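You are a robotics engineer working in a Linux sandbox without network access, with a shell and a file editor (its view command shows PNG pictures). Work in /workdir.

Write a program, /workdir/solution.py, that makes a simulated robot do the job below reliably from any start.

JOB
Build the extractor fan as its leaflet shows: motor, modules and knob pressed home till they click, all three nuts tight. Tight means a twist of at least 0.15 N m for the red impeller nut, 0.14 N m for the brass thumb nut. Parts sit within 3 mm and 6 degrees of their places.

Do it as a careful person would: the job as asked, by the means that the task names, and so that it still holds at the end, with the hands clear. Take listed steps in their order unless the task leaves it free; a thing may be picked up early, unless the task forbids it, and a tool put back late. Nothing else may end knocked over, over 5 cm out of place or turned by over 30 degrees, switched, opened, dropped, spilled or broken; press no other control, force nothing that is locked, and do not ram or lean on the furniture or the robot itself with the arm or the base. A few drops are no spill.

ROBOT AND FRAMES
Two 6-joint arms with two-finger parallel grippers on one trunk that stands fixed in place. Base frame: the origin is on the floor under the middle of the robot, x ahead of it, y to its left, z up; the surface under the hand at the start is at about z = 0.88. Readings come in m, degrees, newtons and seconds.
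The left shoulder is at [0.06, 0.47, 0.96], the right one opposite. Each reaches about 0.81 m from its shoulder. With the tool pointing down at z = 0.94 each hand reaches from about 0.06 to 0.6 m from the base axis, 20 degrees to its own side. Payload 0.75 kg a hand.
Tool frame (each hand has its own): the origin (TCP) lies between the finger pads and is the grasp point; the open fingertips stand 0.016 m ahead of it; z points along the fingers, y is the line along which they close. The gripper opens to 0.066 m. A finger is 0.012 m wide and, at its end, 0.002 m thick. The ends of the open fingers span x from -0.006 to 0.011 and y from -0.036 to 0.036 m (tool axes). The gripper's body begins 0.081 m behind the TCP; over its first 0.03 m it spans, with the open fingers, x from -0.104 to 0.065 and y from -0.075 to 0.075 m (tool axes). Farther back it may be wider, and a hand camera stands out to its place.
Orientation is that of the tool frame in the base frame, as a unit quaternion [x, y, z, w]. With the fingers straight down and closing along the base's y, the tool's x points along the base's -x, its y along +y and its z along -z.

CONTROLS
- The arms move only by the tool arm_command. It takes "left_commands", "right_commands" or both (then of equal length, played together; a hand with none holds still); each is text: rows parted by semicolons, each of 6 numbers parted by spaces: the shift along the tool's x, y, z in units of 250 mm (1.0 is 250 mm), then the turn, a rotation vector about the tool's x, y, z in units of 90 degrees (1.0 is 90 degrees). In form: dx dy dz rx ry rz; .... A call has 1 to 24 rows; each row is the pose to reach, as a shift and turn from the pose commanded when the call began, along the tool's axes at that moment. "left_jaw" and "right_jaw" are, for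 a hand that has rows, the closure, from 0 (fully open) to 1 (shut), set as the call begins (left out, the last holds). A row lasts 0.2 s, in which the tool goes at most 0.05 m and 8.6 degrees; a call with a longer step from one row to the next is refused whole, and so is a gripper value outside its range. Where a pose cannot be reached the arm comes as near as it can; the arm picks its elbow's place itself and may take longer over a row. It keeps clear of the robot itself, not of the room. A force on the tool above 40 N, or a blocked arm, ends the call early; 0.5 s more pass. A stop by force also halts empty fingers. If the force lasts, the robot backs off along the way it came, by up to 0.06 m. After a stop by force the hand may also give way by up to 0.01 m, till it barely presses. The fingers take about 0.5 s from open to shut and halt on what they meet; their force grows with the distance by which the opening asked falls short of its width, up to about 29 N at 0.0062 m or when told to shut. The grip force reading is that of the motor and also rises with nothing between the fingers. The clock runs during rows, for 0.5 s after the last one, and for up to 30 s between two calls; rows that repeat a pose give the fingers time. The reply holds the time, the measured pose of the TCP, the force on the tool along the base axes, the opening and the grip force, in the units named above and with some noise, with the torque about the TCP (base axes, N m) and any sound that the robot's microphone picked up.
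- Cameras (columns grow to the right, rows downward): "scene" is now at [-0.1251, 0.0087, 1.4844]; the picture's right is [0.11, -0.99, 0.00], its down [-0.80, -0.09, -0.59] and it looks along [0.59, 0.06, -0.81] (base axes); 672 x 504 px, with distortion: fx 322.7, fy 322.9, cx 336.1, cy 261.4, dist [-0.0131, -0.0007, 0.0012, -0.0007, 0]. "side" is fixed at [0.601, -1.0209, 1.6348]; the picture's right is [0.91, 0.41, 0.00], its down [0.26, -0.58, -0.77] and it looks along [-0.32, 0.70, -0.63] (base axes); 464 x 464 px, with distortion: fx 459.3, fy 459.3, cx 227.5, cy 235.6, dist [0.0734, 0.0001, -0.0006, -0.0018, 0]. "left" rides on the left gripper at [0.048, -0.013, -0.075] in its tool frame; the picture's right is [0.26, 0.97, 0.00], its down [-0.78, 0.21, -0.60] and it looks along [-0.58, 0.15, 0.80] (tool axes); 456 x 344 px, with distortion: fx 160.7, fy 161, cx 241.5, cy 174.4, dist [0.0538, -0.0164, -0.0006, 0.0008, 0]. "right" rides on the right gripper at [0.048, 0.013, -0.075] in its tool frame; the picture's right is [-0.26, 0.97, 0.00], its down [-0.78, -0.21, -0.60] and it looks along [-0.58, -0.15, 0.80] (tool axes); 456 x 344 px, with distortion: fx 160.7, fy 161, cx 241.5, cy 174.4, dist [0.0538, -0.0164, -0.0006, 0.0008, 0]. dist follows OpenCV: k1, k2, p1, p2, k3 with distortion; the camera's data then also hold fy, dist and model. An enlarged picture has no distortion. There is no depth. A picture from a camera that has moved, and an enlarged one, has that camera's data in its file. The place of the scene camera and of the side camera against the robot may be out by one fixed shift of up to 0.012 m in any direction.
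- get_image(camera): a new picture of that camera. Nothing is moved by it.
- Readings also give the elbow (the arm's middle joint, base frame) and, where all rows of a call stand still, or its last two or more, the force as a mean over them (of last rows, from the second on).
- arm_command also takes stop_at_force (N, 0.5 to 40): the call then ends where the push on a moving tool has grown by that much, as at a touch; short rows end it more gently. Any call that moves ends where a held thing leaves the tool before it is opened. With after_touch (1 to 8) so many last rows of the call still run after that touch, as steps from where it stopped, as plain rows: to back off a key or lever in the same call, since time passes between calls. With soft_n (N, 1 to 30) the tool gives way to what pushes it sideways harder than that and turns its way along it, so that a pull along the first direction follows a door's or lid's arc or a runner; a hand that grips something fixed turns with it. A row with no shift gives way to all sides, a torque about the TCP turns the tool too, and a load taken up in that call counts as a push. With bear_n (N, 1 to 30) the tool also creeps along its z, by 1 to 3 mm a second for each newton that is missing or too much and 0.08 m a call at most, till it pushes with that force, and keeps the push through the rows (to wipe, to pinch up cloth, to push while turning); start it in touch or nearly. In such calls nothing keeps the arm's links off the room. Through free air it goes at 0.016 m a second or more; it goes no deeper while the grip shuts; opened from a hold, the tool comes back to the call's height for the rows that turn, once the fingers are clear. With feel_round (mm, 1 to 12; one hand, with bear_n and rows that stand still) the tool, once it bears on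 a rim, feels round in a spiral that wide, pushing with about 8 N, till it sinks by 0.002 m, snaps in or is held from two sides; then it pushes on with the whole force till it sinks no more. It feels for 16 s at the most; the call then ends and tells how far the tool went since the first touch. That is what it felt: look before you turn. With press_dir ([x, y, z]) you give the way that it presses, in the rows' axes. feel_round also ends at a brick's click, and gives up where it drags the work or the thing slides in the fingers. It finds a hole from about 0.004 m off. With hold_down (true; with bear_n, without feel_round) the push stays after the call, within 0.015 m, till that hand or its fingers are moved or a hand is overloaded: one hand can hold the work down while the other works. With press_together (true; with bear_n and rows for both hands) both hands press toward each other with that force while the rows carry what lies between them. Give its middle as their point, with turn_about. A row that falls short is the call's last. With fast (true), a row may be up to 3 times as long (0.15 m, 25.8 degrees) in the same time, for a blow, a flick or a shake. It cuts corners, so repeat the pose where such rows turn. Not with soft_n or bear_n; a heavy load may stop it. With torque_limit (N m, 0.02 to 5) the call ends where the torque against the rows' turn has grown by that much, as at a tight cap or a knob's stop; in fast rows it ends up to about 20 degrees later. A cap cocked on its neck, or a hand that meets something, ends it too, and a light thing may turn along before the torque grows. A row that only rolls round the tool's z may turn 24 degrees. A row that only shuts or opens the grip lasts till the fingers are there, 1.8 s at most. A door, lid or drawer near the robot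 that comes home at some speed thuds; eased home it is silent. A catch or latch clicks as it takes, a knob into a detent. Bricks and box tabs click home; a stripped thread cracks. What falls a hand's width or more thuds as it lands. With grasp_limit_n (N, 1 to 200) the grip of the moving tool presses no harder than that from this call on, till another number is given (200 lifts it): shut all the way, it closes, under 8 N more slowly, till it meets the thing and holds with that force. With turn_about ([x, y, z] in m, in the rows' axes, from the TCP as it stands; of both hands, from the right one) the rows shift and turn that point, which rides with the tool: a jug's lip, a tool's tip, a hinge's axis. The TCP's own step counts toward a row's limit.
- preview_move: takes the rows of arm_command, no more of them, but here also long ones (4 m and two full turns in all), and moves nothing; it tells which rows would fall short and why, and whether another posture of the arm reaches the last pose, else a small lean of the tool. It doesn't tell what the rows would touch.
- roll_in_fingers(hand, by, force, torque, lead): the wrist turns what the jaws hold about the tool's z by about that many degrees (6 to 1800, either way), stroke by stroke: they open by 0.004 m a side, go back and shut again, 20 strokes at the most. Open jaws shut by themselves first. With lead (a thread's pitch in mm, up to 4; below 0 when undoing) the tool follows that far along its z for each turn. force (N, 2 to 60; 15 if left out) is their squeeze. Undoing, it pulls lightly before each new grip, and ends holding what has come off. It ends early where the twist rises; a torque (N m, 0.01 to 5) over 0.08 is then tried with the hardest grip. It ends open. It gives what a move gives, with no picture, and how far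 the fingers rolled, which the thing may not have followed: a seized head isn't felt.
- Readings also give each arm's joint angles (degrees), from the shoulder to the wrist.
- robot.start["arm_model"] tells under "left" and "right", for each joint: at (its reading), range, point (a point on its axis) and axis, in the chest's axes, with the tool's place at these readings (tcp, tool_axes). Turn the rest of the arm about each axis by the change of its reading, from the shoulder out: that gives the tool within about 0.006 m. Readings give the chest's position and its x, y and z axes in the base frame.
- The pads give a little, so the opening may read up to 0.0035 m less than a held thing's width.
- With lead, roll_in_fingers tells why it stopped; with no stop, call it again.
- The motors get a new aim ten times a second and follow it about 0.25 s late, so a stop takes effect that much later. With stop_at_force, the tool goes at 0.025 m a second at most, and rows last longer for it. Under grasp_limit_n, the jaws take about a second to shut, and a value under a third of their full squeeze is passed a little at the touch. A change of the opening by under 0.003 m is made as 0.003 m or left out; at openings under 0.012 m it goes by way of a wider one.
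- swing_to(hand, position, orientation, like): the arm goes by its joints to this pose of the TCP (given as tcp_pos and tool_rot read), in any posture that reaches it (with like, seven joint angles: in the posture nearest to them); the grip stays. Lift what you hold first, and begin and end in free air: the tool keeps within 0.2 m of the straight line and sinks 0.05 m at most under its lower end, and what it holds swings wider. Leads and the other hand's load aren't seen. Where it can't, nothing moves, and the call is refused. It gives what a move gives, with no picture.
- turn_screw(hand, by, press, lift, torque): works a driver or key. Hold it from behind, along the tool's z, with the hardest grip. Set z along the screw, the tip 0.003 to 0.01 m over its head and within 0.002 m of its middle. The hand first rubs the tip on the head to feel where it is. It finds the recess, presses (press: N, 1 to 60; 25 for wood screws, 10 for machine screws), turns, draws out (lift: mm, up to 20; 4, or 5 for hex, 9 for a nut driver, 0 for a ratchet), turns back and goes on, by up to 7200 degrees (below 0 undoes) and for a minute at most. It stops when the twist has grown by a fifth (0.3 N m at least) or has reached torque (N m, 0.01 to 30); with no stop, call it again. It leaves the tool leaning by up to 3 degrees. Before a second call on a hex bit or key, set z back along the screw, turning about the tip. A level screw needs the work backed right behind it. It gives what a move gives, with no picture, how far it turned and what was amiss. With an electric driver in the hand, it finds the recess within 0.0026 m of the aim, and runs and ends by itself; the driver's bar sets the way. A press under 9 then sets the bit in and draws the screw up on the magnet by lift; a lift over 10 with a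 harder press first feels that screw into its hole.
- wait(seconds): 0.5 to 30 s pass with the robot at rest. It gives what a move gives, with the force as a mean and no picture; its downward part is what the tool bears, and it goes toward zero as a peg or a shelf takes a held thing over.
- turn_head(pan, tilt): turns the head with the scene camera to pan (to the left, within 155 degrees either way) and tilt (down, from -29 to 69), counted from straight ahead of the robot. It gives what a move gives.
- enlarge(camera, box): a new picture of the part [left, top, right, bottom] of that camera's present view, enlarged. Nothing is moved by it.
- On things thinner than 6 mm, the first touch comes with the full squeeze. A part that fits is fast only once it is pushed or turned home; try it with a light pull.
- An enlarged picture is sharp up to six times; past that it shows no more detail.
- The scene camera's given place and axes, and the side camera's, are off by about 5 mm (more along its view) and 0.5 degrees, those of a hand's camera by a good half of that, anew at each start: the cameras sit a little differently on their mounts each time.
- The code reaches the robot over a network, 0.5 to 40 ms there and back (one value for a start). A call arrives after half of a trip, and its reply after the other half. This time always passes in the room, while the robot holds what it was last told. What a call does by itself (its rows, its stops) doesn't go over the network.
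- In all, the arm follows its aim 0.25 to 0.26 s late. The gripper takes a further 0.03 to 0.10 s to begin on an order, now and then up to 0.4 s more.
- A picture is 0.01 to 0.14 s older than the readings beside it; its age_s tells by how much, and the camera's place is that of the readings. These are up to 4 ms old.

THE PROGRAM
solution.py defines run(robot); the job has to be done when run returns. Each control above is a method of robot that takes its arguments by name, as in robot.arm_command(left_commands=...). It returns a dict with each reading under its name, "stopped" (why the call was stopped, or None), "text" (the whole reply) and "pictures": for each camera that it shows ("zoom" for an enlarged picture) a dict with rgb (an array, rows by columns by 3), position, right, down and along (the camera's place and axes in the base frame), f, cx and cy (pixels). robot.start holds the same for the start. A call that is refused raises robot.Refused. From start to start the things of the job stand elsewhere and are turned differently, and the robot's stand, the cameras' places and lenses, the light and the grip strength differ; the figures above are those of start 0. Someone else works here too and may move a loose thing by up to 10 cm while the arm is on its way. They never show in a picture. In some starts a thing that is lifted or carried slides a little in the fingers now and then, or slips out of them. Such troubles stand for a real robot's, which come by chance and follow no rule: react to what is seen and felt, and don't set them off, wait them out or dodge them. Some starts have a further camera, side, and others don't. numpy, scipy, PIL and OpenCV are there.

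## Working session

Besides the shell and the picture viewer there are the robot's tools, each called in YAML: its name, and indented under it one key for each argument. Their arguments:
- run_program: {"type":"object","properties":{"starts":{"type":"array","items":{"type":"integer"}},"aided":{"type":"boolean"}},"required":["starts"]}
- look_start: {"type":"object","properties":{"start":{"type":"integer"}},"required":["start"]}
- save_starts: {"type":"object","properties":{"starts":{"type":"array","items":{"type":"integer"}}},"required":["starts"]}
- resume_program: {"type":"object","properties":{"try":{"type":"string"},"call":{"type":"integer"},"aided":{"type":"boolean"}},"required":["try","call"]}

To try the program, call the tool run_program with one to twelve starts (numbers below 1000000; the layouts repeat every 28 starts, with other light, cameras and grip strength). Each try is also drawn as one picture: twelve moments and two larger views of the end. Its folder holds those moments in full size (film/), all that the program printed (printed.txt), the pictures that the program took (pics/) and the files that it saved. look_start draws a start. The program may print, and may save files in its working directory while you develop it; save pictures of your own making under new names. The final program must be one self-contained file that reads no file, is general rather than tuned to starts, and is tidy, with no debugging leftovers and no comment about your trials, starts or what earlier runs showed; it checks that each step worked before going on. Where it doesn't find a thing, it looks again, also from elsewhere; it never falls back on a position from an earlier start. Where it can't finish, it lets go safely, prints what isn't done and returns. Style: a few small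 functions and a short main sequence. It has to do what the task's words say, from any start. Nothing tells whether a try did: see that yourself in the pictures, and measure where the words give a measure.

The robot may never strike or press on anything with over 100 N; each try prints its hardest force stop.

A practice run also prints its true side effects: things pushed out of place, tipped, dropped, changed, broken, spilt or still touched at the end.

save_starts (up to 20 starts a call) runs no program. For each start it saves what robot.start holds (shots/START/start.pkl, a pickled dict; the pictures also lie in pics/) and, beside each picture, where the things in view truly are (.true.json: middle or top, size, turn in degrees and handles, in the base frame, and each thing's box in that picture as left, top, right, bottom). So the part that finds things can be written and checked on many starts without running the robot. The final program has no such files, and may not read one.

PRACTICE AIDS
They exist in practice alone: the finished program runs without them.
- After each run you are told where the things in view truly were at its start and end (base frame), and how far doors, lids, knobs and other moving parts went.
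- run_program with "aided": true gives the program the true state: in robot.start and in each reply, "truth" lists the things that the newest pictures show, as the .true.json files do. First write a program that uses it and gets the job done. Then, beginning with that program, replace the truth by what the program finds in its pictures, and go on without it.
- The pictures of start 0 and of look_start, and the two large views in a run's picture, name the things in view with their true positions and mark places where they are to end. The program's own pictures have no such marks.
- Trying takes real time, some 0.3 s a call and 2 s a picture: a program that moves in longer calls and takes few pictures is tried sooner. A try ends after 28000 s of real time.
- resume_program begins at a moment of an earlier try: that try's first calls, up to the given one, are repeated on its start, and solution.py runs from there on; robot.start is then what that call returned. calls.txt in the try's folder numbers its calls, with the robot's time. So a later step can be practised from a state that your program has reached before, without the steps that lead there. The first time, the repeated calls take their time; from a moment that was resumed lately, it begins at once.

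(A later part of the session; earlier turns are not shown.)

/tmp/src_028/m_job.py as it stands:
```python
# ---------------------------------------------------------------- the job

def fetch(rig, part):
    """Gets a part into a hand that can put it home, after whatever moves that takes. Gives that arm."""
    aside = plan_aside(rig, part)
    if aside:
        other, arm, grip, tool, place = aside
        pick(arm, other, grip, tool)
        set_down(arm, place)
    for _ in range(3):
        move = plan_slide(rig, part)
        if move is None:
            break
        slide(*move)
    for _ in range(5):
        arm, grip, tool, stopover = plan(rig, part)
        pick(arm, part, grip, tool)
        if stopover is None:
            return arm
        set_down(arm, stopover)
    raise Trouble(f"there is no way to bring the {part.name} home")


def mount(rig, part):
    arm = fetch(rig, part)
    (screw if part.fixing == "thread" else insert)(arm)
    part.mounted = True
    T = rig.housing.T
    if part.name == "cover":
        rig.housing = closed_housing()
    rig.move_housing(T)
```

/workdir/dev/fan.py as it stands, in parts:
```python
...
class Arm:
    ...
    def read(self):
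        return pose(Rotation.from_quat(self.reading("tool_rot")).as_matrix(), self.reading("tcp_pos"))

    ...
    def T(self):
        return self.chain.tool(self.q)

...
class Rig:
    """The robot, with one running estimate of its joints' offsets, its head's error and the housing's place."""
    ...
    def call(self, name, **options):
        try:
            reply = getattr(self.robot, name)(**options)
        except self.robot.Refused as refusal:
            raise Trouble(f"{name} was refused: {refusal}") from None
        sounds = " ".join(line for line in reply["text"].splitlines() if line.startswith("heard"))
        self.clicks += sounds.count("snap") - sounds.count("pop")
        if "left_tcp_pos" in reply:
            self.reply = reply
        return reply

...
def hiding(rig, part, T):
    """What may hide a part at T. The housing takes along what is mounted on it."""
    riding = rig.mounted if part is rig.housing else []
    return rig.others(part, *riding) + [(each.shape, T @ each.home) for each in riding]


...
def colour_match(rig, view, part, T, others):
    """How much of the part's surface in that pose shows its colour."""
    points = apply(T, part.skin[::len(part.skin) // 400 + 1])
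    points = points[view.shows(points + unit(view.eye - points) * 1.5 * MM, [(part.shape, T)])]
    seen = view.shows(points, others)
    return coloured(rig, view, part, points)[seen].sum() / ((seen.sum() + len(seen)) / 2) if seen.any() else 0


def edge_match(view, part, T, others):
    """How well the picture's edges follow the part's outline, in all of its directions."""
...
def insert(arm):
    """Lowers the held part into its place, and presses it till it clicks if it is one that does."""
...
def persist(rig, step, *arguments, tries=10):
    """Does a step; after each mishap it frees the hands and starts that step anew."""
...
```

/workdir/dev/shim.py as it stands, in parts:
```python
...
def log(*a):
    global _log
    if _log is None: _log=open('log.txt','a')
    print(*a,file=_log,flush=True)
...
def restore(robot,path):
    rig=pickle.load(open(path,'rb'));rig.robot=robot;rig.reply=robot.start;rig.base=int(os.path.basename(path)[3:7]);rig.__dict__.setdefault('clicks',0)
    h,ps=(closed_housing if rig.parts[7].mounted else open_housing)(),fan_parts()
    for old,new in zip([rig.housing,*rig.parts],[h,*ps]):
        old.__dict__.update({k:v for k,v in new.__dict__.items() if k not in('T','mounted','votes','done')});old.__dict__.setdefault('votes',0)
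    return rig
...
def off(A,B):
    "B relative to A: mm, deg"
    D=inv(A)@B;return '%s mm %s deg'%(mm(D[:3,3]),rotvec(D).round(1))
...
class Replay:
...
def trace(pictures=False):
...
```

```bash
cd /workdir && cat src/k_hands.py src/l_nuts.py src/m_job.py
```

```text
# ---------------------------------------------------------------- picking and placing

def look_at(arm, part):
    """Refines the pose of a part in front of the hand's camera."""
    view = arm.view(part.centre + (part.corners - part.centre) * (1 + 0.008 / part.radius))
    fit = register([view], part.shape, part.T, leeway(3, np.array([3, 3, 1.5])), others=arm.rig.others(part))
    arm.fit = fit
    arm.colour = colour_match(arm.rig, view, part, fit.T, arm.rig.others(part))
    if fit.score * arm.colour ** 0.2 < 0.3:
        raise Trouble(f"the {part.name} is not where it was")
    part.T = fit.T
    if check_ends(view, part, arm.rig.others(part)):
        raise Trouble(f"the {part.name} lies the other way round")


def look_in_hand(arm):
    """Refines the pose of the held part in the fingers. Gives the view."""
    part = arm.held
    others = arm.rig.others(part)
    view = arm.view(part.centre + (part.corners - part.centre) * (1 + 0.006 / part.radius))
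    pads = apply(view.tool, Grip.DEPTH * MM * Z)
    snug, loose = (register([view], part.shape, view.tool @ arm.load, leeway(*np.array(spread), view.tool), pads, others)
                   for spread in (([0.3, 0.6, 0.3], [1, 0.7, 0.7]), ([3, 7, 3], [2.5, 1, 3])))
    fit = loose if loose.score > snug.score + 0.04 else snug
    arm.fit = fit
    if fit.score < 0.35:
        raise Trouble(f"the {part.name} is not in the fingers as it was")
    arm.grip = arm.grip.at(inv(fit.T) @ view.tool)
    return view


def look_at_housing(arm, *closer):
    """The pose of the housing as the hand's camera sees it."""
    housing = arm.rig.sight_housing([arm.view(arm.rig.housing.corners), *closer], arm)
    if housing is None:
        raise Trouble("the housing is not where it was")
    return housing


def take_hold(arm, part, grip, tool):
    """Goes to a part, looks at it from near by and grips it."""
    rig, planned = arm.rig, tool @ inv(grip.T)
    park(rig, arm)
    terrain = Terrain(rig) if part is rig.housing else Terrain(rig, part)
    roomy = terrain.admits(np.array([tool, tool @ BACK]), grip.opening, CLOSE).all()
    travel(arm, tool @ BACK, gap=grip.opening if roomy else grip.ajar)
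    for back in (14 * MM, 0):
        if part is not rig.housing:
            look_at(arm, part)
        tool = part.aligned(look_at_housing(arm) if part is rig.housing else part.T, planned) @ grip.T
        arm.settle(tool @ shift(-back * Z), -6 * MM * tool[:3, 2], 6 if back else 1.6)
    arm.stay(5, 0, grasp_limit_n=200)
    if abs(arm.gap - grip.width) > 4.5 * MM or arm.gap < grip.width / 4:
        raise Trouble(f"the fingers missed the {part.name}")


def pick(arm, part, grip, tool):
    take_hold(arm, part, grip, tool)
    before = part.T if part.name == "impeller" else part.aligned(part.T, tool @ inv(grip.T))
    arm.held, arm.grip, arm.taken_from = part, grip.at(inv(before) @ arm.T), before
    arm.line(shift(15 * MM * Z) @ arm.T)
    arm.line(arm.chain.reaching(shift(20 * MM * Z) @ arm.T), 0.6)
    look_in_hand(arm)


def tool_for(arm, T, rise=0.015):
    """The best pose of the tool that puts the held part at T."""
    part, now = arm.held, arm.T @ arm.load
    if norm((now - T)[:2, 3]) > 8 * MM or angle(now[:3, 2], T[:3, 2]) > 20:
        cost, tools = grip_costs(arm, part, arm.grip, T[None], Terrain(arm.rig), rise)
        if not np.isfinite(cost[0]):
            raise Trouble(f"there is no room to put the {part.name} down")
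        now = tools[0] @ arm.load
    return part.aligned(T, now) @ arm.grip.T


def release(arm, grip):
    """Opens the fingers and draws them back."""
    arm.line(arm.T)
    if arm.held:
        arm.held.T, arm.held = arm.T @ arm.load, None
    arm.stay(3, grip.ajar)
    arm.line(arm.T @ BACK)


def set_down(arm, T):
    part, tool = arm.held, tool_for(arm, T)
    travel(arm, shift(15 * MM * Z) @ tool)
    with suppress(Trouble):
        look_in_hand(arm)
    tool = part.aligned(T, tool @ arm.load) @ arm.grip.T
    arm.line(shift(4 * MM * Z) @ tool)
    arm.line(shift(-2 * MM * Z) @ tool, 0.1)
    release(arm, arm.grip)
    look_at(arm, part)


def slide(arm, grip, goal):
    """Slides the housing over the board."""
    rig = arm.rig
    start = rig.housing.T
    take_hold(arm, rig.housing, grip, start @ grip.T)
    start = rig.housing.T
    hold = inv(start) @ arm.T
    arm.follow([arm.chain.joints(between(start, goal, share) @ hold) for share in np.linspace(0, 1, 30)], 0.25)
    reached = arm.T @ inv(hold)
    rig.move_housing(pose(rot(Z * heading(reached[:3, 0])), [*reached[:2, 3], BOARD]))
    rig.doubt_housing(4, 5)
    release(arm, grip)
    look_at_housing(arm)


# ---------------------------------------------------------------- fitting parts

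def place_seen(arm):
    """The place of the held part in the housing, as the arm reckons."""
    rig, part = arm.rig, arm.held
    close = look_in_hand(arm)
    if part.name != "cover":
        return look_at_housing(arm, close) @ part.home
    held = arm.T @ arm.load
    view = rig.view(np.vstack([rig.housing.corners, apply(held, part.shape.corners)]))
    view.screens = [(finger_shape(arm.gap), arm.T)]
    housing = rig.sight_housing([view], least=0.35)
    fit = register([view], part.shape, held, leeway(np.array([0.3, 0.3, 1]), np.array([2, 2, 0.5])))
    arm.fit = fit
    if housing is None or fit.score < 0.35:
        raise Trouble("the head's camera does not show the cover over the housing")
    return held @ inv(fit.T) @ housing @ part.home


def hover(arm):
    """Brings the held part to just above its place. Gives the tool's pose with the part home."""
    rig, part = arm.rig, arm.held
    tool = tool_for(arm, rig.housing.T @ part.home, part.depth + 8 * MM)
    if norm((arm.T @ arm.load - tool @ arm.load)[:2, 3]) > 10 * MM:
        travel(arm, arm.chain.reaching(shift((part.depth + 22 * MM) * Z) @ tool))
    for above, within in ((12 * MM, 3), (5 * MM, 1.3)):
        tool = part.aligned(place_seen(arm), tool @ arm.load) @ arm.grip.T
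        if arm.chain.margin(tool) < -5:
            raise Trouble(f"the {part.name} does not reach its place in this grip")
        arm.settle(shift((part.depth + above) * Z) @ tool, 6 * MM * Z, within, arm.load[:3, 3], 0.3)
    return tool


def height_above(arm, tool):
    """How far the held part is above where it would be with the tool in that pose."""
    return (arm.T @ arm.load - tool @ arm.load)[2, 3]


def dip_in(arm, tool, attempt):
    """Tilts the held part so that an edge catches at the mouth of its place, and glides it up to that catch."""
    part = arm.held
    tilt = -10 if part.name in ("impeller", "knob") else 10
    mouth = shift(part.depth * Z) @ tool @ arm.load
    ways = np.array([mouth[:3, :3] @ toward(corner) for corner in (55, 125, 235, 305)])
    tools = np.array([shift(-1.5 * MM * way) @ turn_about(mouth[:3, 3], tilt * np.cross(Z, way)) @ mouth @ arm.grip.T
                      for way in ways])
    outward = ways @ unit(mouth[:3, 3] - arm.chain.shoulder)
    cost = posture_costs(arm, tools, 5 * MM) + room_costs(Terrain(arm.rig), tools, arm.grip) + 3 * outward
    if not np.isfinite(cost).any():
        return tool
    k = np.argsort(cost)[attempt % np.isfinite(cost).sum()]
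    arm.settle(shift(5 * MM * Z) @ tools[k], 5 * MM * Z, 0.9, arm.load[:3, 3], 0.2)
    arm.line(shift(-1.5 * MM * Z) @ tools[k], 0.06)
    arm.glide((arm.T @ arm.load)[:3, 3], 5 * MM * ways[k])
    arm.line(shift((1.5 * ways[k] - 5 * Z) * MM) @ arm.T, 0.05)
    return shift([*(arm.T @ arm.load - mouth)[:2, 3], 0]) @ shift(ways[k] * MM) @ tool


def press(arm, clicks, forces=(12, 20, 26, 30)):
    """Leans down harder and harder till so many clicks have been heard."""
    for force in forces:
        if arm.rig.clicks < clicks:
            arm.bear(force)


def enter(arm, clicks):
    """Gets the held part into the mouth of its place. Gives the tool's pose with the part home."""
    rig, part = arm.rig, arm.held
    for attempt in range(12):
        tool = hover(arm)
        if attempt % 2 and part.radius < 0.06:
            tool = dip_in(arm, tool, attempt // 2)
        arm.line(shift((part.depth - 3.5 * MM) * Z) @ tool, 0.07)
        rig.doubt_housing(1.5, 3)
        if part.fixing:
            press(arm, clicks, (12, 20))
            if rig.clicks >= clicks or height_above(arm, place_seen(arm) @ arm.grip.T) < part.depth - 3 * MM:
                return tool
        elif height_above(arm, tool) < part.depth - 0.7 * MM:
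            arm.line(shift((part.depth - 7 * MM) * Z) @ tool, 0.07)
            if height_above(arm, tool) < part.depth - 3 * MM:
                return tool
        arm.line(shift(12 * MM * Z) @ arm.T)
    raise Trouble(f"the {part.name} does not go in")


def approach(rig, part, grips):
    """Brings a hand up to a part that sits in the housing, ready for the best of some grips. Gives its arm."""
    terrain = Terrain(rig, part)
    ways = [(*grip_costs(arm, part, grip, part.T[None], terrain), arm, grip) for arm in rig.arms for grip in grips]
    cost, tools, arm, grip = min(ways, key=lambda way: way[0][0])
    if not np.isfinite(cost[0]):
        raise Trouble(f"the {part.name} is out of reach")
    park(rig, arm)
    travel(arm, tools[0] @ BACK, gap=grip.ajar)
    return arm


def press_on_top(arm, part, clicks):
    """Pushes a part down with the fingertips, which stand above it."""
    turn = arm.T[:3, :3]
    tip = min((np.array([x, 0, FINGERTIP]) * MM for x in TIP_EDGES), key=lambda point: turn[2] @ point)
    top = part.top + max(part.T[2, 3] - (arm.rig.housing.T @ part.home)[2, 3], 0)
    tool = pose(turn, apply(look_at_housing(arm) @ part.home, top * Z) - turn @ tip)
    arm.line(shift(14 * MM * Z) @ tool)
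    arm.stay(4, part.straddle)
    arm.settle(shift(5 * MM * Z) @ tool, 5 * MM * Z, 1.5, tip)
    arm.line(shift(-2 * MM * Z) @ tool, 0.1)
    press(arm, clicks)
    arm.line(shift(16 * MM * Z) @ tool)


def reseat(rig):
    """If something was heard to pop out, presses on what is mounted till it has clicked in again."""
    for part in rig.mounted[::-1]:
        if part.top and rig.clicks < rig.clicks_due:
            grips = [grip for a in (0, 90) for grip in leaning((0, 0, part.top / MM + 8), a, part.straddle / MM)]
            with suppress(Trouble):
                press_on_top(approach(rig, part, grips), part, rig.clicks_due)
    if rig.clicks < rig.clicks_due:
        raise Trouble("something has popped out and does not click in again")


def insert(arm):
    """Lowers the held part into its place, and presses it till it clicks if it is one that does."""
    rig, part = arm.rig, arm.held
    clicks = rig.clicks_due + (part.fixing == "click")
    tool = enter(arm, clicks)
    if part.fixing:
        press(arm, clicks)
    else:
        arm.line(shift(-MM * Z) @ tool, 0.08)
        arm.bear(5)
    arm.off = height_above(arm, tool)
    release(arm, arm.grip)
    for _ in range(2):
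        if part.fixing and rig.clicks < clicks:
            press_on_top(arm, part, clicks)


# ---------------------------------------------------------------- nuts

STROKE = 150  # the wrist rolls this far either way
LIGHT_GRIP, TURNING_GRIP, FULL_GRIP = 5, 20, 200


def roll(arm, degrees, step=22, about=np.eye(4), **options):
    """Turns the tool about the z of a frame that rides with it; tells whether it got there."""
    count = int(abs(degrees) / step) + 1
    aims = [arm.aim @ about @ pose(rot(Z * degrees * (k + 1) / count)) @ inv(about) for k in range(count)]
    return all(arm.command(aims[k:k + 24], **options) for k in range(0, count, 24))


def centre_over(arm, point):
    """Puts the tool upright on a point, without rolling it."""
    for _ in range(6):
        goal = pose(rot(swing(arm.T[:3, 2], -Z)) @ arm.T[:3, :3], point)
        if arm.miss(goal, Grip.DEPTH * MM * Z, 0.4) < 0.9:
            break
        arm.line(goal, learn=0.4)


def look_at_nut(arm, nut):
    """Finds how high on its thread the nut is."""
    rig = arm.rig
    rig.doubt_housing(3, 2)
    home = look_at_housing(arm) @ nut.home
    nut.T = shift((nut.T - home)[2, 3] * Z) @ home
    view = arm.view(nut.centre + (nut.corners - nut.centre) * 1.6)
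    fit = register([view], nut.shape, nut.T, leeway(0.3, np.array([0.5, 0.5, 2])), others=rig.others(nut))
    arm.fit = fit
    if fit.score < 0.35:
        raise Trouble(f"the {nut.name} is not on its thread")
    nut.T = fit.T
    return (nut.T - home)[2, 3]


def regrip(arm, nut, force):
    """Lets go of the nut, rolls the wrist back and grips again. Gives the nut's height on its thread."""
    grip = nut.grips[0]
    arm.stay(3, grip.ajar + 3 * MM)
    centre_over(arm, apply(nut.T, grip.point) + Grip.DEPTH * MM * Z)
    roll(arm, -STROKE - arm.q[5])
    height = look_at_nut(arm, nut)
    centre_over(arm, apply(nut.T, grip.point) + Grip.DEPTH * MM * Z)
    arm.stay(6, 0, grasp_limit_n=force)
    return height


def start_thread(arm):
    """Sets the held nut on the tip of its thread and gives it a first, gentle turn about its own axis."""
    nut, tool = arm.held, hover(arm)
    arm.line(shift((nut.depth - 5 * MM) * Z) @ tool, 0.05)
    arm.stay(2, 0, grasp_limit_n=LIGHT_GRIP)
    roll(arm, max(arm.q[5] - STROKE, -120), 8, arm.load, torque_limit=0.1)
    nut.T, nut.mounted, arm.held = arm.T @ arm.load, True, None


def tighten(arm, nut):
    """Twists the nut on in small steps; tells whether it got tight."""
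    regrip(arm, nut, FULL_GRIP)
    arm.bear(8)
    twists, tight = [], False
    while arm.q[5] < STROKE and not tight:
        roll(arm, 8, 2.1)
        twists.append(arm.reading("moment")[2])
        tight = twists[-1] > 0.42 or sum(twist > 0.22 for twist in twists[-8:]) >= 3
    arm.twists = twists
    arm.line(arm.T)
    return tight


def screw(arm, nut):
    """Runs a nut down its thread, stroke by stroke, and tightens it."""
    stops = 0
    for _ in range(16):
        near = regrip(arm, nut, TURNING_GRIP) < 2 * MM
        arm.bear(4)
        stops = 0 if roll(arm, 2 * STROKE, 8 if near or stops else 22, torque_limit=0.09) else stops + 1
        arm.line(arm.T)
        if arm.rig.clicks < arm.rig.clicks_due:
            raise Trouble(f"something popped out while the {nut.name} was turned")
        if stops > (not near) and tighten(arm, nut):
            arm.stay(3, nut.grips[0].opening)
            if look_at_nut(arm, nut) < 3 * MM:
                return release(arm, nut.grips[0])
    raise Trouble(f"the {nut.name} does not get tight")


# ---------------------------------------------------------------- the job

def get_ready(rig):
    """Finds the board and the housing, calibrates both arms and finds the parts."""
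    for arm in rig.arms:
        if rig.board is None:
            arm.follow([folded(arm)])
    park(rig)
    find_board(rig)
    find_housing(rig)
    for arm in rig.arms:
        if not arm.calibrated:
            calibrate(arm)
    park(rig)
    find_board(rig)
    survey(rig)
    seek(rig, rig.parts)


def make_way(rig, part):
    """Moves a neighbour aside and slides the housing, as far as the part or its place is hard to reach."""
    aside = None if part.mounted else plan_aside(rig, part)
    if aside:
        other, arm, grip, tool, place = aside
        pick(arm, other, grip, tool)
        set_down(arm, place)
    for _ in range(3):
        move = plan_slide(rig, part)
        if move is None:
            break
        slide(*move)


def fetch(rig, part):
    """Gets a part into a hand that can put it home, if need be by way of stopovers. Gives that arm."""
    for _ in range(5):
        arm, grip, tool, stopover = plan(rig, part)
        pick(arm, part, grip, tool)
        if stopover is None:
            return arm
        set_down(arm, stopover)
    raise Trouble(f"there is no way to bring the {part.name} home")


def mount(rig, part):
    """Finds a part and brings it home, from wherever it is."""
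    seek(rig, [part])
    if part.T is None:
        raise Trouble(f"the {part.name} is not to be found")
    inspect(rig, part)
    if part.mounted and not part.fixing:
        return
    make_way(rig, part)
    arm = approach(rig, part, part.grips[:1]) if part.mounted else fetch(rig, part)
    if part.fixing == "thread":
        if arm.held:
            start_thread(arm)
        return screw(arm, part)
    insert(arm)
    if not part.fixing:
        inspect(rig, part)
    if not (part.mounted or rig.clicks > rig.clicks_due):
        raise Trouble(f"the {part.name} does not go home")


def build_on(rig, part):
    """Adds a part to the fan, once all that came before it sits fast."""
    if not (part.fixing == "click" and rig.clicks > rig.clicks_due):
        survey(rig)
        reseat(rig)
        mount(rig, part)
    part.T, part.mounted, part.done = rig.housing.T @ part.home, True, True
    if part is rig.cover:
        T, rig.housing = rig.housing.T, closed_housing()
        rig.housing.T = T


def let_go(arm):
    """Frees the hand: what it holds is left where it has clicked in, or else set down on the board."""
    rig, part = arm.rig, arm.held
    if part and arm.gap < arm.grip.width / 4:
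        part.T, arm.held = None, None
    elif part and rig.clicks > rig.clicks_due:
        release(arm, arm.grip)
        part.mounted = True
    elif part:
        part.T, terrain = arm.T @ arm.load, Terrain(rig)
        places = stopovers(rig, part, terrain)
        cost = grip_costs(arm, part, arm.grip, places, terrain)[0] + 5 * norm(places[:, :2, 3] - part.T[:2, 3], axis=1)
        set_down(arm, places[cost.argmin()] if np.isfinite(cost).any() else arm.taken_from)
    else:
        arm.stay(3, arm.gap + 7 * MM)


def persist(rig, step, *arguments, tries=10):
    """Does a step; after each mishap it frees the hands and starts that step anew."""
    for left in reversed(range(tries)):
        try:
            return step(rig, *arguments)
        except Trouble as trouble:
            print(f"{trouble}; trying again" if left else trouble)
            for arm in rig.arms:
                for k in range(4):
                    with suppress(Trouble):
                        if arm.held or k == 0:
                            let_go(arm)
            if not left or any(arm.held for arm in rig.arms):
                raise


def run(robot):
    rig = Rig(robot)
    try:
        persist(rig, get_ready, tries=3)
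        for part in rig.parts:
            persist(rig, build_on, part)
        persist(rig, reseat, tries=2)
        print("The fan is built.")
    except Trouble:
        print("Not done:", ", ".join(part.name for part in rig.parts if not part.done) or "a part has come loose")
    with suppress(Trouble):
        persist(rig, park, tries=3)
```

```bash
cd /workdir && cat dev/shim.py dev/whole.py dev/env.py dev/build.py dev/sub.py; cat dev/pics.py; cat solution.py | head -20
```

```text
"""Development helpers: truth -> poses, logging, checkpoints."""
from fan import *
import fan, pickle, glob, os, sys, time
from rec import Rec
NAMES={'grey duct ring':'duct ring','fan motor':'motor','black impeller':'impeller','red impeller nut':'red nut','green humidity module':'humidity module','yellow capacitor':'capacitor','blue timer module':'timer module','fan cover':'cover','brass thumb nut':'brass nut','blue timer knob':'knob','fan housing':'housing'}
_log=None
def log(*a):
    global _log
    if _log is None: _log=open('log.txt','a')
    print(*a,file=_log,flush=True)
def from_truth(rig,tr=None):
    tr=tr or rig.robot.start['truth']
    free=[rig.housing,*rig.parts]
    for t in tr:
        if t['name']=='fan parts board': rig.board=shift([*t['centre'][:2],BOARD])
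        p=next((p for p in free if p.name==NAMES.get(t['name'])),None)
        if p:
            free.remove(p);R=rot(Z*t['yaw'])@rot(X*t['tilt']*(t['tilt']>60));p.T=pose(R,t['centre']-R@p.middle)
    rig.housing.T[2,3]=BOARD
def save(rig,tag=''):
    r=rig.robot;rig.robot=None
    pickle.dump(rig,open(f'ck_{r.n+getattr(rig,"base",0):04d}{tag}.pkl','wb'));rig.robot=r
def restore(robot,path):
    rig=pickle.load(open(path,'rb'));rig.robot=robot;rig.reply=robot.start;rig.base=int(os.path.basename(path)[3:7]);rig.__dict__.setdefault('clicks',0)
    h,ps=(closed_housing if rig.parts[7].mounted else open_housing)(),fan_parts()
    for old,new in zip([rig.housing,*rig.parts],[h,*ps]):
        old.__dict__.update({k:v for k,v in new.__dict__.items() if k not in('T','mounted','votes','done')});old.__dict__.setdefault('votes',0)
    return rig
def mm(v): return np.round(np.asarray(v)*1e3,1)
def off(A,B):
    "B relative to A: mm, deg"
    D=inv(A)@B;return '%s mm %s deg'%(mm(D[:3,3]),rotvec(D).round(1))
_vinit=View.__init__
def _init(s,picture,*a,**k): _vinit(s,picture,*a,**k);s.src=picture
def _get(s): return {k:v for k,v in s.__dict__.items() if k not in('rgb','dx','dy','_fields')}
def _set(s,d): _vinit(s,d['src']);s.__dict__.update(d)
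View.__init__,View.__getstate__,View.__setstate__=_init,_get,_set
class Replay:
    class Refused(Exception): pass
    def __init__(s,run):
        import rec
        s.d,s.log=rec.load(run);s.n=0;s.pics={n:f for n,f,*_ in rec.shots(run)}
        s.start=dict(s.log[0][3]);s.start['pictures']={c:rec.picture(f'{s.d}/pics/000_{c}.png') for c in s.start['pictures']} if os.path.exists(s.d+'/pics/000_scene.png') else {}
    def __getattr__(s,name):
        import rec
        def call(**kw):
            s.n+=1;n,nm,k,r,t=s.log[s.n];assert nm==name,(s.n,nm,name)
            r=dict(r)
            if r.get('pictures'): r['pictures']={c:rec.picture(s.pics[n]) for c in r['pictures']}
            return r
        return call
FITS=[]
def keep_fits(store=None):
    "records every register() call"
    plain=fan.register
    def register(views,shape,T,spread,pivot=None,others=(),**k):
        args=pickle.dumps((views,shape,T,spread,pivot,list(others),k));F=plain(views,shape,T,spread,pivot,others,**k)
        FITS.append((args,F.T,F.score))
        if store: pickle.dump((args,F.T,F.score),open(store%len(FITS),'wb'))
        return F
    fan.register=register
def trace(pictures=False):
    "logs the main steps"
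    def wrap_(name,after):
        f=getattr(fan,name)
        def g(*a,**k):
            rig=getattr(a[0],'rig',a[0]);pre='%s'
            try: r=f(*a,**k)
            except Trouble as e:
                if not getattr(e,'logged',0): log('#%d %.0f'%(num(rig),rig.reply['clock']),'TROUBLE',name,e,'%.2f'%a[0].fit.score if hasattr(a[0],'fit') else '')
                e.logged=1;raise
            t=after(r,*a,**k)
            if t is not None: log('#%d %.0f'%(num(rig),rig.reply['clock']),name,t)
            return r
        setattr(fan,name,g);globals()[name]=g
    wrap_('look_at',lambda r,arm,part:'%s %s %.2f c%.2f n=%d at %s up %s'%(arm.side[0],part.name,arm.fit.score,arm.colour,arm.fit.count,mm(part.centre),part.T[:3,2].round(2)))
    def lih(r,arm):
        N=inv(arm.grip.nominal);return '%.2f n=%d gap %.1f %s'%(arm.fit.score,arm.fit.count,arm.gap*1e3,off(N,arm.held.aligned(arm.load,N)))
    wrap_('look_in_hand',lih)
    at=Grip.at
    def at2(s,T):
        g=at(s,T);g.nominal=getattr(s,'nominal',s.T);return g
    Grip.at=at2
    wrap_('height_above',lambda r,arm,tool:'%s'%mm((arm.T@arm.load-tool@arm.load)[:3,3]))
    wrap_('dip_in',lambda r,arm,tool,k:'%s'%mm((r-tool)[:2,3]))
    wrap_('plan',lambda r,rig,part,*a:r and '%s: %s lean %d h %.0f q %s stop %s'%(part.name,r[0].side,r[1].lean,r[1].point[2]*1e3,r[0].chain.joints(r[2]).round(),r[3] is not None and mm(r[3][:3,3])))
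    wrap_('plan_slide',lambda r,rig,part:r and '%s: %s lean %d %s'%(part.name,r[0].side,r[1].lean,off(rig.housing.T,r[2])))
    wrap_('plan_aside',lambda r,rig,part:r and '%s: %s'%(part.name,r[0].name))
    wrap_('slide',lambda r,arm,grip,goal:off(goal,arm.rig.housing.T))
    wrap_('take_hold',lambda r,arm,part,*a:'gap %.1f'%(arm.gap*1e3))
    wrap_('place_seen',lambda r,arm:'%.2f %s'%(arm.fit.score,off(r,arm.held.aligned(arm.T@arm.load,r))))
    wrap_('enter',lambda r,arm,*a:'')
    wrap_('insert',lambda r,arm:'h %.1f clicks %d'%(arm.off*1e3,arm.rig.clicks))
    wrap_('press',lambda r,arm,f,*a:'%d %s at %s F %s clicks %d'%(f,a,mm(arm.T[:3,3]),arm.reading('wrist_force').round(),arm.rig.clicks))
    wrap_('regrip',lambda r,arm,nut,f:'h %.1f sc %.2f gap %.1f clicks %d %s'%(r*1e3,arm.fit.score,arm.gap*1e3,arm.rig.clicks,truth_of(arm.rig,nut.name+',housing')))
    wrap_('tighten',lambda r,arm,nut:'%s %s'%(r,np.array(arm.twists)))
    def pt(rig,part):
        if part.T is None: return part.name+' none'
        ts=[t for t in rig.truth if NAMES.get(t['name'])==part.name];t=min(ts,key=lambda t:norm(t['centre']-part.centre)) if ts else None
        return '%s %s up %s v%.1f'%(part.name,mm(part.centre).astype(int),part.T[:3,2].round(2),part.votes)+(' err %s t%d'%(mm(part.centre-t['centre']).round().astype(int),t['tilt']) if t else '')
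    wrap_('locate',lambda r,rig,look,views,part:'%s %s'%(r,pt(rig,part)))
    wrap_('recognise',lambda r,rig,view,part,p:log('   rec %s %.2f'%(part.name,r[0])))
    wrap_('inspect',lambda r,rig,part:'%s m%d %s'%(pt(rig,part),part.mounted,[(a.side[0],np.round(a.__dict__.pop('merits'),2)) for a in rig.arms if hasattr(a,'merits')]))
    wrap_('has_moved',lambda r,rig,part:part.name if r else None)
    wrap_('look_from_above',lambda r,rig,t,p,*a:'%s at %s q %s'%(r.side,mm(p.mean(0)).astype(int),r.q.round()))
    wrap_('let_go',lambda r,arm:None)
    def ck(r,rig,*a): save(rig);return 'DONE '+(a[0].name if a else '')+' real %.0f cpu %.0f'%(time.time()-rig.robot._t0,time.process_time())
    wrap_('get_ready',ck);wrap_('build_on',ck)
    for n in 'reseat mount survey set_down travel look_at_housing screw start_thread press_on_top'.split(): wrap_(n,lambda r,*a,**k:None)
    old=Rig.sight_housing
    def sh(s,views,arm=None,**k):
        H=s.housing.T;T=old(s,views,arm,**k)
        log('   housing',arm and arm.side,T is not None and '%.2f n=%d %s'%(s.fit.score,s.fit.count,off(H,T)));return T
    Rig.sight_housing=sh
    st=Arm.settle
    def settle(s,T,*a,**k):
        n=s.rig.robot.n;m=mm((s.T-T)[:3,3]);st(s,T,*a,**k);log('   settle',mm((s.T-T)[:3,3]),'in',s.rig.robot.n-n)
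    Arm.settle=settle
    call=Rig.call
    def rc(s,name,**k):
        r=call(s,name,**k);s.truth=r.get('truth') or getattr(s,'truth',[]);t=[l[:110] for l in r['text'].splitlines() if l.startswith(('heard','stopped')) or 'out of reach' in l]
        if t: log('#%d'%num(s),'  >',t)
        return r
    Rig.call=rc
def num(rig): return rig.robot.n+getattr(rig,'base',0)
def orient(rig,part):
    "lying or tilted parts: pose from a scene zoom near the true place"
    c=part.centre;v=rig.view(c+np.array([[1,1,1],[-1,-1,-1],[1,-1,0],[-1,1,0]])*part.radius*1.3)
    hyp=[rot(Z*a)@rot(X*t) for a in range(0,360,20) for t in((90,) if part.lying else(0,35))]
    F=max((register([v],part.shape,pose(R,c-R@part.middle),leeway(8,np.array([4,4,1.5])),others=rig.others(part),keep=1) for R in hyp),key=lambda f:f.score)
    part.T=F.T;check_ends(v,part,rig.others(part));log('orient',part.name,'%.2f'%F.score,part.T[:3,2].round(2),'votes %.2f'%part.votes)
def begin(robot):
    robot=Rec(robot);rig=Rig(robot);from_truth(rig);trace()
    for a in rig.arms: park(a)
    tr=robot.get_image(camera='scene')['truth']
    tr=tr+[t for t in robot.start['truth'] if 'centre' in t and not any(norm(np.subtract(t['centre'],u['centre']))<.004 for u in tr if 'centre' in u)]
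    from_truth(rig,tr)
    rig.doubt_housing(2,10);rig.sight_housing([rig.view(rig.housing.corners)])
    for a in rig.arms: calibrate(a);park(a)
    for t in tr:
        for p in rig.parts:
            if p.T is not None and t['name'] in NAMES and norm(p.centre-t['centre'])<1e-3 and t['tilt']>15:
                p.lying=t['tilt']>60;orient(rig,p)
    save(rig);return rig
def note(rig,tag=''):
    r=rig.reply;log('  >',tag,'#%d'%(rig.robot.n+getattr(rig,'base',0)),[l for l in r['text'].splitlines() if not l.startswith(('left_','right_','chest','head','clock','left joints','right joints','stops so far'))])
def truth_of(rig,name):
    r=rig.reply;return ' '.join('%s%s y%d t%d'%(n[:5],mm(t['centre']).astype(int),t['yaw'],t['tilt']) for n in name.split(',') for t in r.get('truth',[]) if NAMES.get(t['name'])==n)
def run_views(run,ck):
    "{call: placed View} for the hand pictures of a run, with the calibration of a checkpoint"
    import rec
    rig=pickle.load(open(glob.glob(f'/workdir/runs/{ck}')[0],'rb'));out={}
    for n,f,last,r,kw in rec.shots(glob.glob(f'/workdir/runs/{run}*')[0]):
        if kw['camera'] in('left','right'):
            def make(f=f,last=last,kw=kw):
                arm=rig.arms[kw['camera']=='right'];v=View(rec.picture(f),screens=[(finger_shape(last[arm.side+'_finger_gap']),np.eye(4))])
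                v.q=arm.chain.joints(v.given@inv(arm.given_mount));return arm.placed(v)
            out[n]=make
    return rig,out

def whole(robot,ck=None):
    "the whole job with logs; from a checkpoint if one is given"
    robot=Rec(robot);trace();fan.print=lambda *a:(log('PRINT',*a),0 if 'again' in str(a[0]) else print(*a))
    if ck:
        rig=restore(robot,glob.glob('/workdir/runs/'+ck)[0]);fan.Rig=lambda r:rig;fan.get_ready=lambda rig:None
        b=fan.build_on;fan.build_on=lambda rig,part:part.done or b(rig,part)
    try: fan.run(robot)
    except Exception:
        import traceback;log(traceback.format_exc());print('CRASH',traceback.format_exc()[-150:])
exec(open('/workdir/dev/env.py').read())
import shim
def run(robot): shim.whole(robot)
import sys; sys.path.insert(0,'/workdir/dev')
import build; build.load()
from fan import *
import fan
from rec import *; from vis import *
import time
np.set_printoptions(suppress=True,precision=2,linewidth=160)
import glob,sys
def build():
    s=''.join(open(f).read() for f in sorted(glob.glob('/workdir/src/*.py'))).rstrip()+'\n'
    return s
def load():
    import types,os
    path='/workdir/dev/fan.py'; s=build()
    if not os.path.exists(path) or open(path).read()!=s: open(path,'w').write(s)
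if __name__=='__main__': load()
def sub(f,a,b,n=1):
    f=f if f[0]=='/' else '/workdir/'+f
    s=open(f).read();assert a in s,(f,a[:60]);open(f,'w').write(s.replace(a,b,n))
def between(f,a,b,new):
    f='/workdir/'+f;s=open(f).read();i=s.index(a);j=s.index(b,i+1) if b else len(s);open(f,'w').write(s[:i]+new+s[j:])
"pics.py RUN_START call.. : sheet of the pictures taken at these calls"
import sys;exec(open('/workdir/dev/env.py').read())
import rec
ims=[];lab=[]
for a in sys.argv[1:]:
    if '_' in a or len(a)==3 and a[0]=='0': d=glob.glob(f'/workdir/runs/{a}*')[0];sh={n:f for n,f,*_ in rec.shots(d)};continue
    im=cv2.imread(sh[int(a)])[...,::-1];k=400/im.shape[1];ims.append(cv2.resize(np.clip(im*1.3,0,255).astype(np.uint8),None,fx=k,fy=k,interpolation=cv2.INTER_AREA));lab.append(a)
sheet(ims,3,labels=lab)
exec(open('/workdir/dev/env.py').read())
import shim
def run(robot): shim.whole(robot)
```

```bash
cd /workdir && head -70 runs/037_start5/log.txt | cut -c1-220; ls runs/037_start5 | head -20; ls runs/037_start5/pics | wc -l
```

```text
   rec housing 0.63
#7 5 locate True housing [331  11 934] up [0. 0. 1.] v0.0 err [-1 -8  0] t0
   housing None 0.72 n=1422 [ 0.6 -4.9  0.1] mm [0. 0. 0.] deg
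   housing left 0.60 n=1187 [-11.3   5.8   0.9] mm [ 0.  -0.1  0.2] deg
   housing left 0.57 n=1350 [-2.8  3.8  0.5] mm [ 0.1 -0.1 -0.2] deg
   housing left 0.56 n=1347 [ 1.6 -1.4  0. ] mm [-0.1 -0.1 -0. ] deg
   housing left 0.56 n=1352 [ 0.9 -0.9  0.1] mm [-0. -0. -0.] deg
   housing right 0.70 n=1236 [ 2.3 -3.8  0.1] mm [ 0.   0.  -0.5] deg
   housing right 0.65 n=1433 [ 0.3 -0.5  0. ] mm [ 0.   0.1 -0.1] deg
   housing right 0.65 n=1433 [0.2 0.1 0.1] mm [ 0.   0.  -0.1] deg
   housing right 0.64 n=1400 [0.7 0.2 0. ] mm [-0.  -0.1  0.1] deg
   housing None 0.72 n=1423 [ 0.1  0.1 -0.2] mm [0. 0. 0.] deg
   rec cover 0.64
#36 35 locate True cover [343 353 922] up [-0. -0.  1.] v0.0 err [1 2 0] t0
   rec duct ring 0.54
#37 35 locate True duct ring [ 375 -153  912] up [-0. -0.  1.] v0.0 err [-2  1 -1] t0
   rec impeller 0.42
#38 35 locate True impeller [ 378 -283  903] up [-0.01  0.01  1.  ] v0.0 err [-5  1  0] t0
   rec timer module 0.60
#39 35 locate True timer module [387 156 930] up [-0.01 -0.01  1.  ] v0.0 err [ 0  2 -1] t0
   rec motor 0.45
#40 35 locate True motor [ 250 -274  910] up [-0.99 -0.11 -0.  ] v0.0 err [-4  2  0] t90
   rec humidity module 0.55
#41 35 locate True humidity module [462 106 893] up [-0.89 -0.42  0.18] v0.4 err [-2  1  0] t79
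   rec capacitor 0.66
#42 35 locate True capacitor [239  -3 900] up [-0.99 -0.15  0.01] v0.4 err [-3  2  1] t90
   rec red nut 0.63
#43 35 locate True red nut [ 266 -115  896] up [-0.   -0.02  1.  ] v0.8 err [-2  2  0] t0
   rec brass nut 0.65
#44 35 locate True brass nut [ 226 -208  895] up [-0.01  0.    1.  ] v0.0 err [-3  2  0] t0
   rec brass nut 0.57
#45 35 locate True brass nut [ 454 -245  886] up [0.   0.01 1.  ] v0.0 err [-3  1  0] t0
   rec knob 0.61
#46 35 locate True knob [ 222 -334  896] up [-0.    0.01  1.  ] v0.8 err [-4  2  0] t0
#46 35 get_ready DONE  real 83 cpu 20
   housing None 0.72 n=1413 [ 0.1 -0.1  0.2] mm [-0.  0. -0.] deg
#59 56 look_from_above right at [ 374 -153  910] q [45.  0. 96.  0. 69. 30.]
   rec duct ring 0.49
#60 56 inspect duct ring [ 375 -152  913] up [-0.   -0.01  1.  ] v0.0 err [-2  2  0] t0 m0 [('r', array([0.49, 0.49]))]
#60 56 plan duct ring: right lean -12 h 37 q [53. 16. 93. -5. 60. 25.] stop False
#62 58 look_at r duct ring 0.68 c0.36 n=265 at [ 374.9 -153.2  912.7] up [ 0. -0.  1.]
   settle [-0.3  1.8  0.3] in 1
#64 60 look_at r duct ring 0.68 c0.31 n=246 at [ 375.  -153.3  912.8] up [-0. -0.  1.]
   settle [ 0.1  1.2 -0.6] in 1
#66 63 take_hold gap 1.9
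#69 66 look_in_hand 0.69 n=180 gap 1.9 [ 1.9 -0.3  2. ] mm [-0.8 -0.1  0. ] deg
#71 70 look_in_hand 0.62 n=181 gap 1.9 [ 2.  -0.5  2. ] mm [-1.  -0.2  0. ] deg
   housing right 0.66 n=685 [ 0.5 -0.7 -0.4] mm [-0.1  0.   0.1] deg
#72 70 place_seen 0.62 [-0.2  3.9 28.1] mm [ 0.6 -0.8  0. ] deg
   settle [ 0.6  1.4 -1.4] in 1
#74 71 look_in_hand 0.59 n=181 gap 1.9 [ 2.  -0.5  1.9] mm [-1.  -0.2 -0. ] deg
   housing right 0.69 n=684 [ 0.1 -0.6 -0.4] mm [-0.1  0.  -0. ] deg
#75 71 place_seen 0.59 [-1.   0.8 23.8] mm [ 0.2 -0.3  0. ] deg
   settle [-0.6 -0.2  0. ] in 1
#77 76 height_above [-0.2  0.2 11.1]
#78 77 height_above [0.2 0.1 9.7]
#78 77 enter 
#80 80 height_above [ 0.4 -0.1  0.5]
#83 84 insert h 0.5 clicks 0
#84 85 look_from_above right at [330  47 915] q [ 62.  30.  52.   0.  83. -30.]
   rec duct ring 0.25
#85 85 TROUBLE inspect the duct ring is not where it seemed to be 0.69
PRINT the duct ring is not where it seemed to be; trying again
   housing None 0.65 n=1413 [-0.1  0.1  0.1] mm [-0.  0.  0.] deg
   rec duct ring 0.09
   rec duct ring 0.12
   rec duct ring 0.12
   rec duct ring 0.06
   rec duct ring 0.07
#107 91 locate False duct ring none
calls.txt
ck_0046.pkl
film
film.png
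log.pkl
log.txt
pics
printed.txt
solution.py
1164
```

```bash
cd /workdir && cat dev/rec.py dev/vis.py; python dev/pics.py 037_start5 60 62 85 87 88 89
```

```text
"""Development recorder: logs each call and reply (no pixels) to log.pkl."""
import pickle, time, sys, os, json, glob
import numpy as np
class Rec:
    def __init__(s, robot):
        s._r=robot; s.start=robot.start; s.Refused=robot.Refused; s.n=0; s._f=open('log.pkl','wb'); s._t0=time.time()
        s._dump('start',{},robot.start)
    def _dump(s,name,kw,r):
        q={k:v for k,v in r.items() if k!='pictures'}
        q['pictures']={c:{k:v for k,v in p.items() if k!='rgb'} for c,p in r.get('pictures',{}).items()}
        pickle.dump((s.n,name,kw,q,time.time()-s._t0),s._f); s._f.flush()
    def __getattr__(s,name):
        def call(**kw):
            s.n+=1
            try: r=getattr(s._r,name)(**kw)
            except s.Refused as e:
                s._dump(name,kw,{'refused':str(e)}); raise
            s._dump(name,kw,r); return r
        return call
def load(run):
    d=glob.glob(f'/workdir/runs/{run:03d}_*')[0] if isinstance(run,int) else run
    out=[]
    with open(d+'/log.pkl','rb') as f:
        while True:
            try: out.append(pickle.load(f))
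            except EOFError: break
    return d,out
def picture(path):
    from PIL import Image
    p=json.load(open(path[:-4]+'.json'))
    p={k:(np.array(v) if isinstance(v,list) else v) for k,v in p.items()}
    p['rgb']=np.array(Image.open(path).convert('RGB'))
    return p
def shots(run):
    """[(call, file, last readings, reply)] of all pictures a run took."""
    d,log=load(run)
    files=sorted((f for f in glob.glob(d+'/pics/*.png') if int(os.path.basename(f).split('_')[0])>0),key=lambda f:int(os.path.basename(f).split('_')[0]))
    calls=[];last=None
    for n,name,kw,r,t in log:
        if 'clock' in r: last=r
        if n>0 and r.get('pictures'): calls.append((n,last,r,kw))
    files=files[len(files)-len(calls):]
    return [(n,f,last,r,kw) for (n,last,r,kw),f in zip(calls,files)]
import cv2, numpy as np
def draw(view,items,scale=2,crop=None,others=()):
    im=cv2.resize(np.clip(view.rgb*1.25,0,255).astype(np.uint8),None,fx=scale,fy=scale,interpolation=cv2.INTER_CUBIC)
    for k,(shape,T) in enumerate(items):
        p,a=view.outline(shape,T,[i for j,i in enumerate(items) if j!=k]+list(others))
        if not len(p): continue
        uv,n=view.trace(p,a,T)
        for u in uv:
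            cv2.circle(im,tuple(((u+.5)*scale*16-8).astype(int)),12,[(255,0,0),(0,255,0),(0,255,255),(255,0,255),(255,255,0)][k%5],-1,cv2.LINE_AA,4)
    if crop is not None:
        x0,y0,x1,y1=[max(int(c*scale),0) for c in crop]; im=im[y0:y1,x0:x1]
    return im
def sheet(ims,cols=3,out='/tmp/m.png',labels=None):
    h=max(i.shape[0] for i in ims);w=max(i.shape[1] for i in ims);cols=min(cols,len(ims))
    W=np.zeros((h*((len(ims)+cols-1)//cols),w*cols,3),np.uint8)
    for k,i in enumerate(ims):
        i=np.ascontiguousarray(i)
        if labels: cv2.putText(i,str(labels[k]),(3,14),0,.45,(255,255,0),1,cv2.LINE_AA)
        W[h*(k//cols):h*(k//cols)+i.shape[0],w*(k%cols):w*(k%cols)+i.shape[1]]=i
    cv2.imwrite(out,W[...,::-1])
def crop(v,p,T,o=(),size=250,k=1.3):
    from fan import apply
    c=v.project(apply(T,p.middle));r=v.scale(apply(T,p.middle))*p.radius*k
    im=draw(v,[(p.shape,T)],3,(*(c-r),*(c+r)),o);return cv2.resize(im,(size,size),interpolation=cv2.INTER_AREA)Traceback (most recent call last):
  File "/workdir/dev/pics.py", line 7, in <module>
    im=cv2.imread(sh[int(a)])[...,::-1];k=400/im.shape[1];ims.append(cv2.resize(np.clip(im*1.3,0,255).astype(np.uint8),None,fx=k,fy=k,interpolation=cv2.INTER_AREA));lab.append(a)
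                  ~~^^^^^^^^
KeyError: 87
```

View /tmp/m.png

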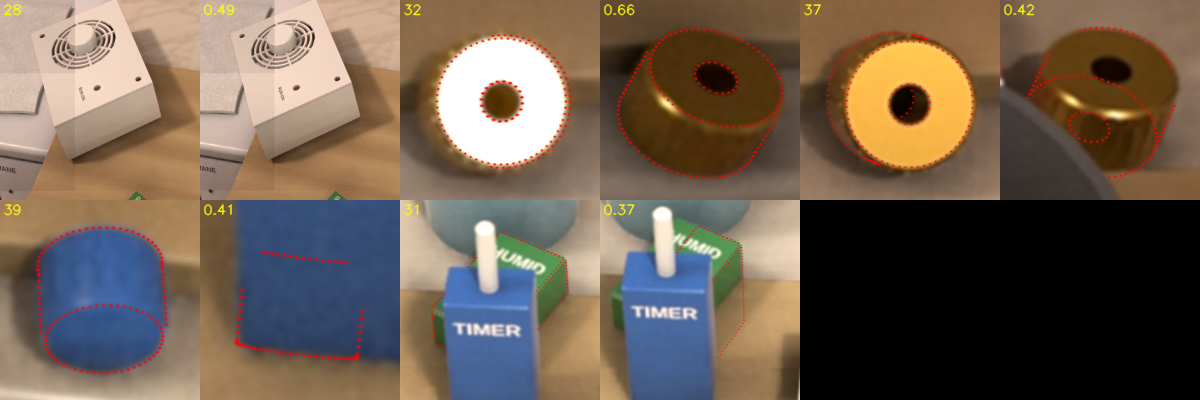

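```bash
cd /workdir && python dev/pics.py 037_start5 60 62 85
```

```text
(no output)
```

View /tmp/m.png

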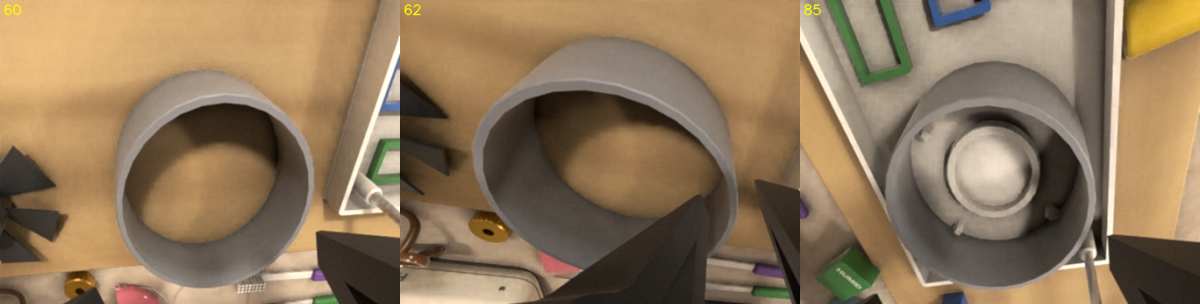

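```bash
cd /workdir && cat > dev/replay.py <<'E'
"replay.py RUN_START [upto]: replays a recorded run offline with the present code (while the calls stay the same)"
import sys;exec(open('/workdir/dev/env.py').read())
import shim
class End(BaseException): pass
def replay(run,upto,ck=None,quiet=True):
    d=glob.glob(f'/workdir/runs/{run}')[0];r=shim.Replay(d)
    class R:
        Refused=r.Refused;start=r.start;_t0=time.time()
        n=property(lambda s:r.n)
        def __getattr__(s,name):
            def call(**k):
                if r.n>=upto: raise End
                return getattr(r,name)(**k)
            return call
    robot=R();shim.log=(lambda *a:0) if quiet else print
    if not hasattr(fan,'_traced'): shim.trace();fan._traced=1
    shim.save=lambda *a:0
    if ck:
        rig=shim.restore(robot,glob.glob(f'/workdir/runs/{ck}' if '/' in str(ck) else f'{d}/ck_{ck:04d}*')[0])
        if '/' not in str(ck): r.n=ck;rig.base=0;rig.reply=[l[3] for l in r.log[:ck+1] if 'left_tcp_pos' in l[3]][-1]
    else: rig=Rig(robot)
    try:
        if not ck: fan.persist(rig,fan.get_ready)
        for p in rig.parts:
            if not p.done: fan.persist(rig,fan.build_on,p)
    except End: pass
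    return rig
if __name__=='__main__': replay(sys.argv[1],int(sys.argv[2]),int(sys.argv[3]) if sys.argv[3:] else None,False)
E
cat > /tmp/t1.py <<'E'
import sys;sys.path.insert(0,'/workdir/dev')
from replay import *
m=fan.merit
def merit(rig,view,part,T):
    o=hiding(rig,part,T)
    if rig.robot.n>=85: print(part.name,'edge %.2f colour %.3f'%(edge_match(view,part,T,o),colour_match(rig,view,part,T,o)),shim.off(rig.housing.T@part.home,T))
    return m(rig,view,part,T)
fan.merit=merit
replay('037_start5',85,46)
E
python /tmp/t1.py
```

```text
duct ring edge 0.61 colour 0.011 [ 0.3 -0.9 -0.3] mm [   0.2   -0.2 -164.7] deg
duct ring edge 0.60 colour 0.014 [ 0.4 -0.8 -0.2] mm [-0.2 -0.1 90.4] deg
the duct ring is not where it seemed to be; trying again
```

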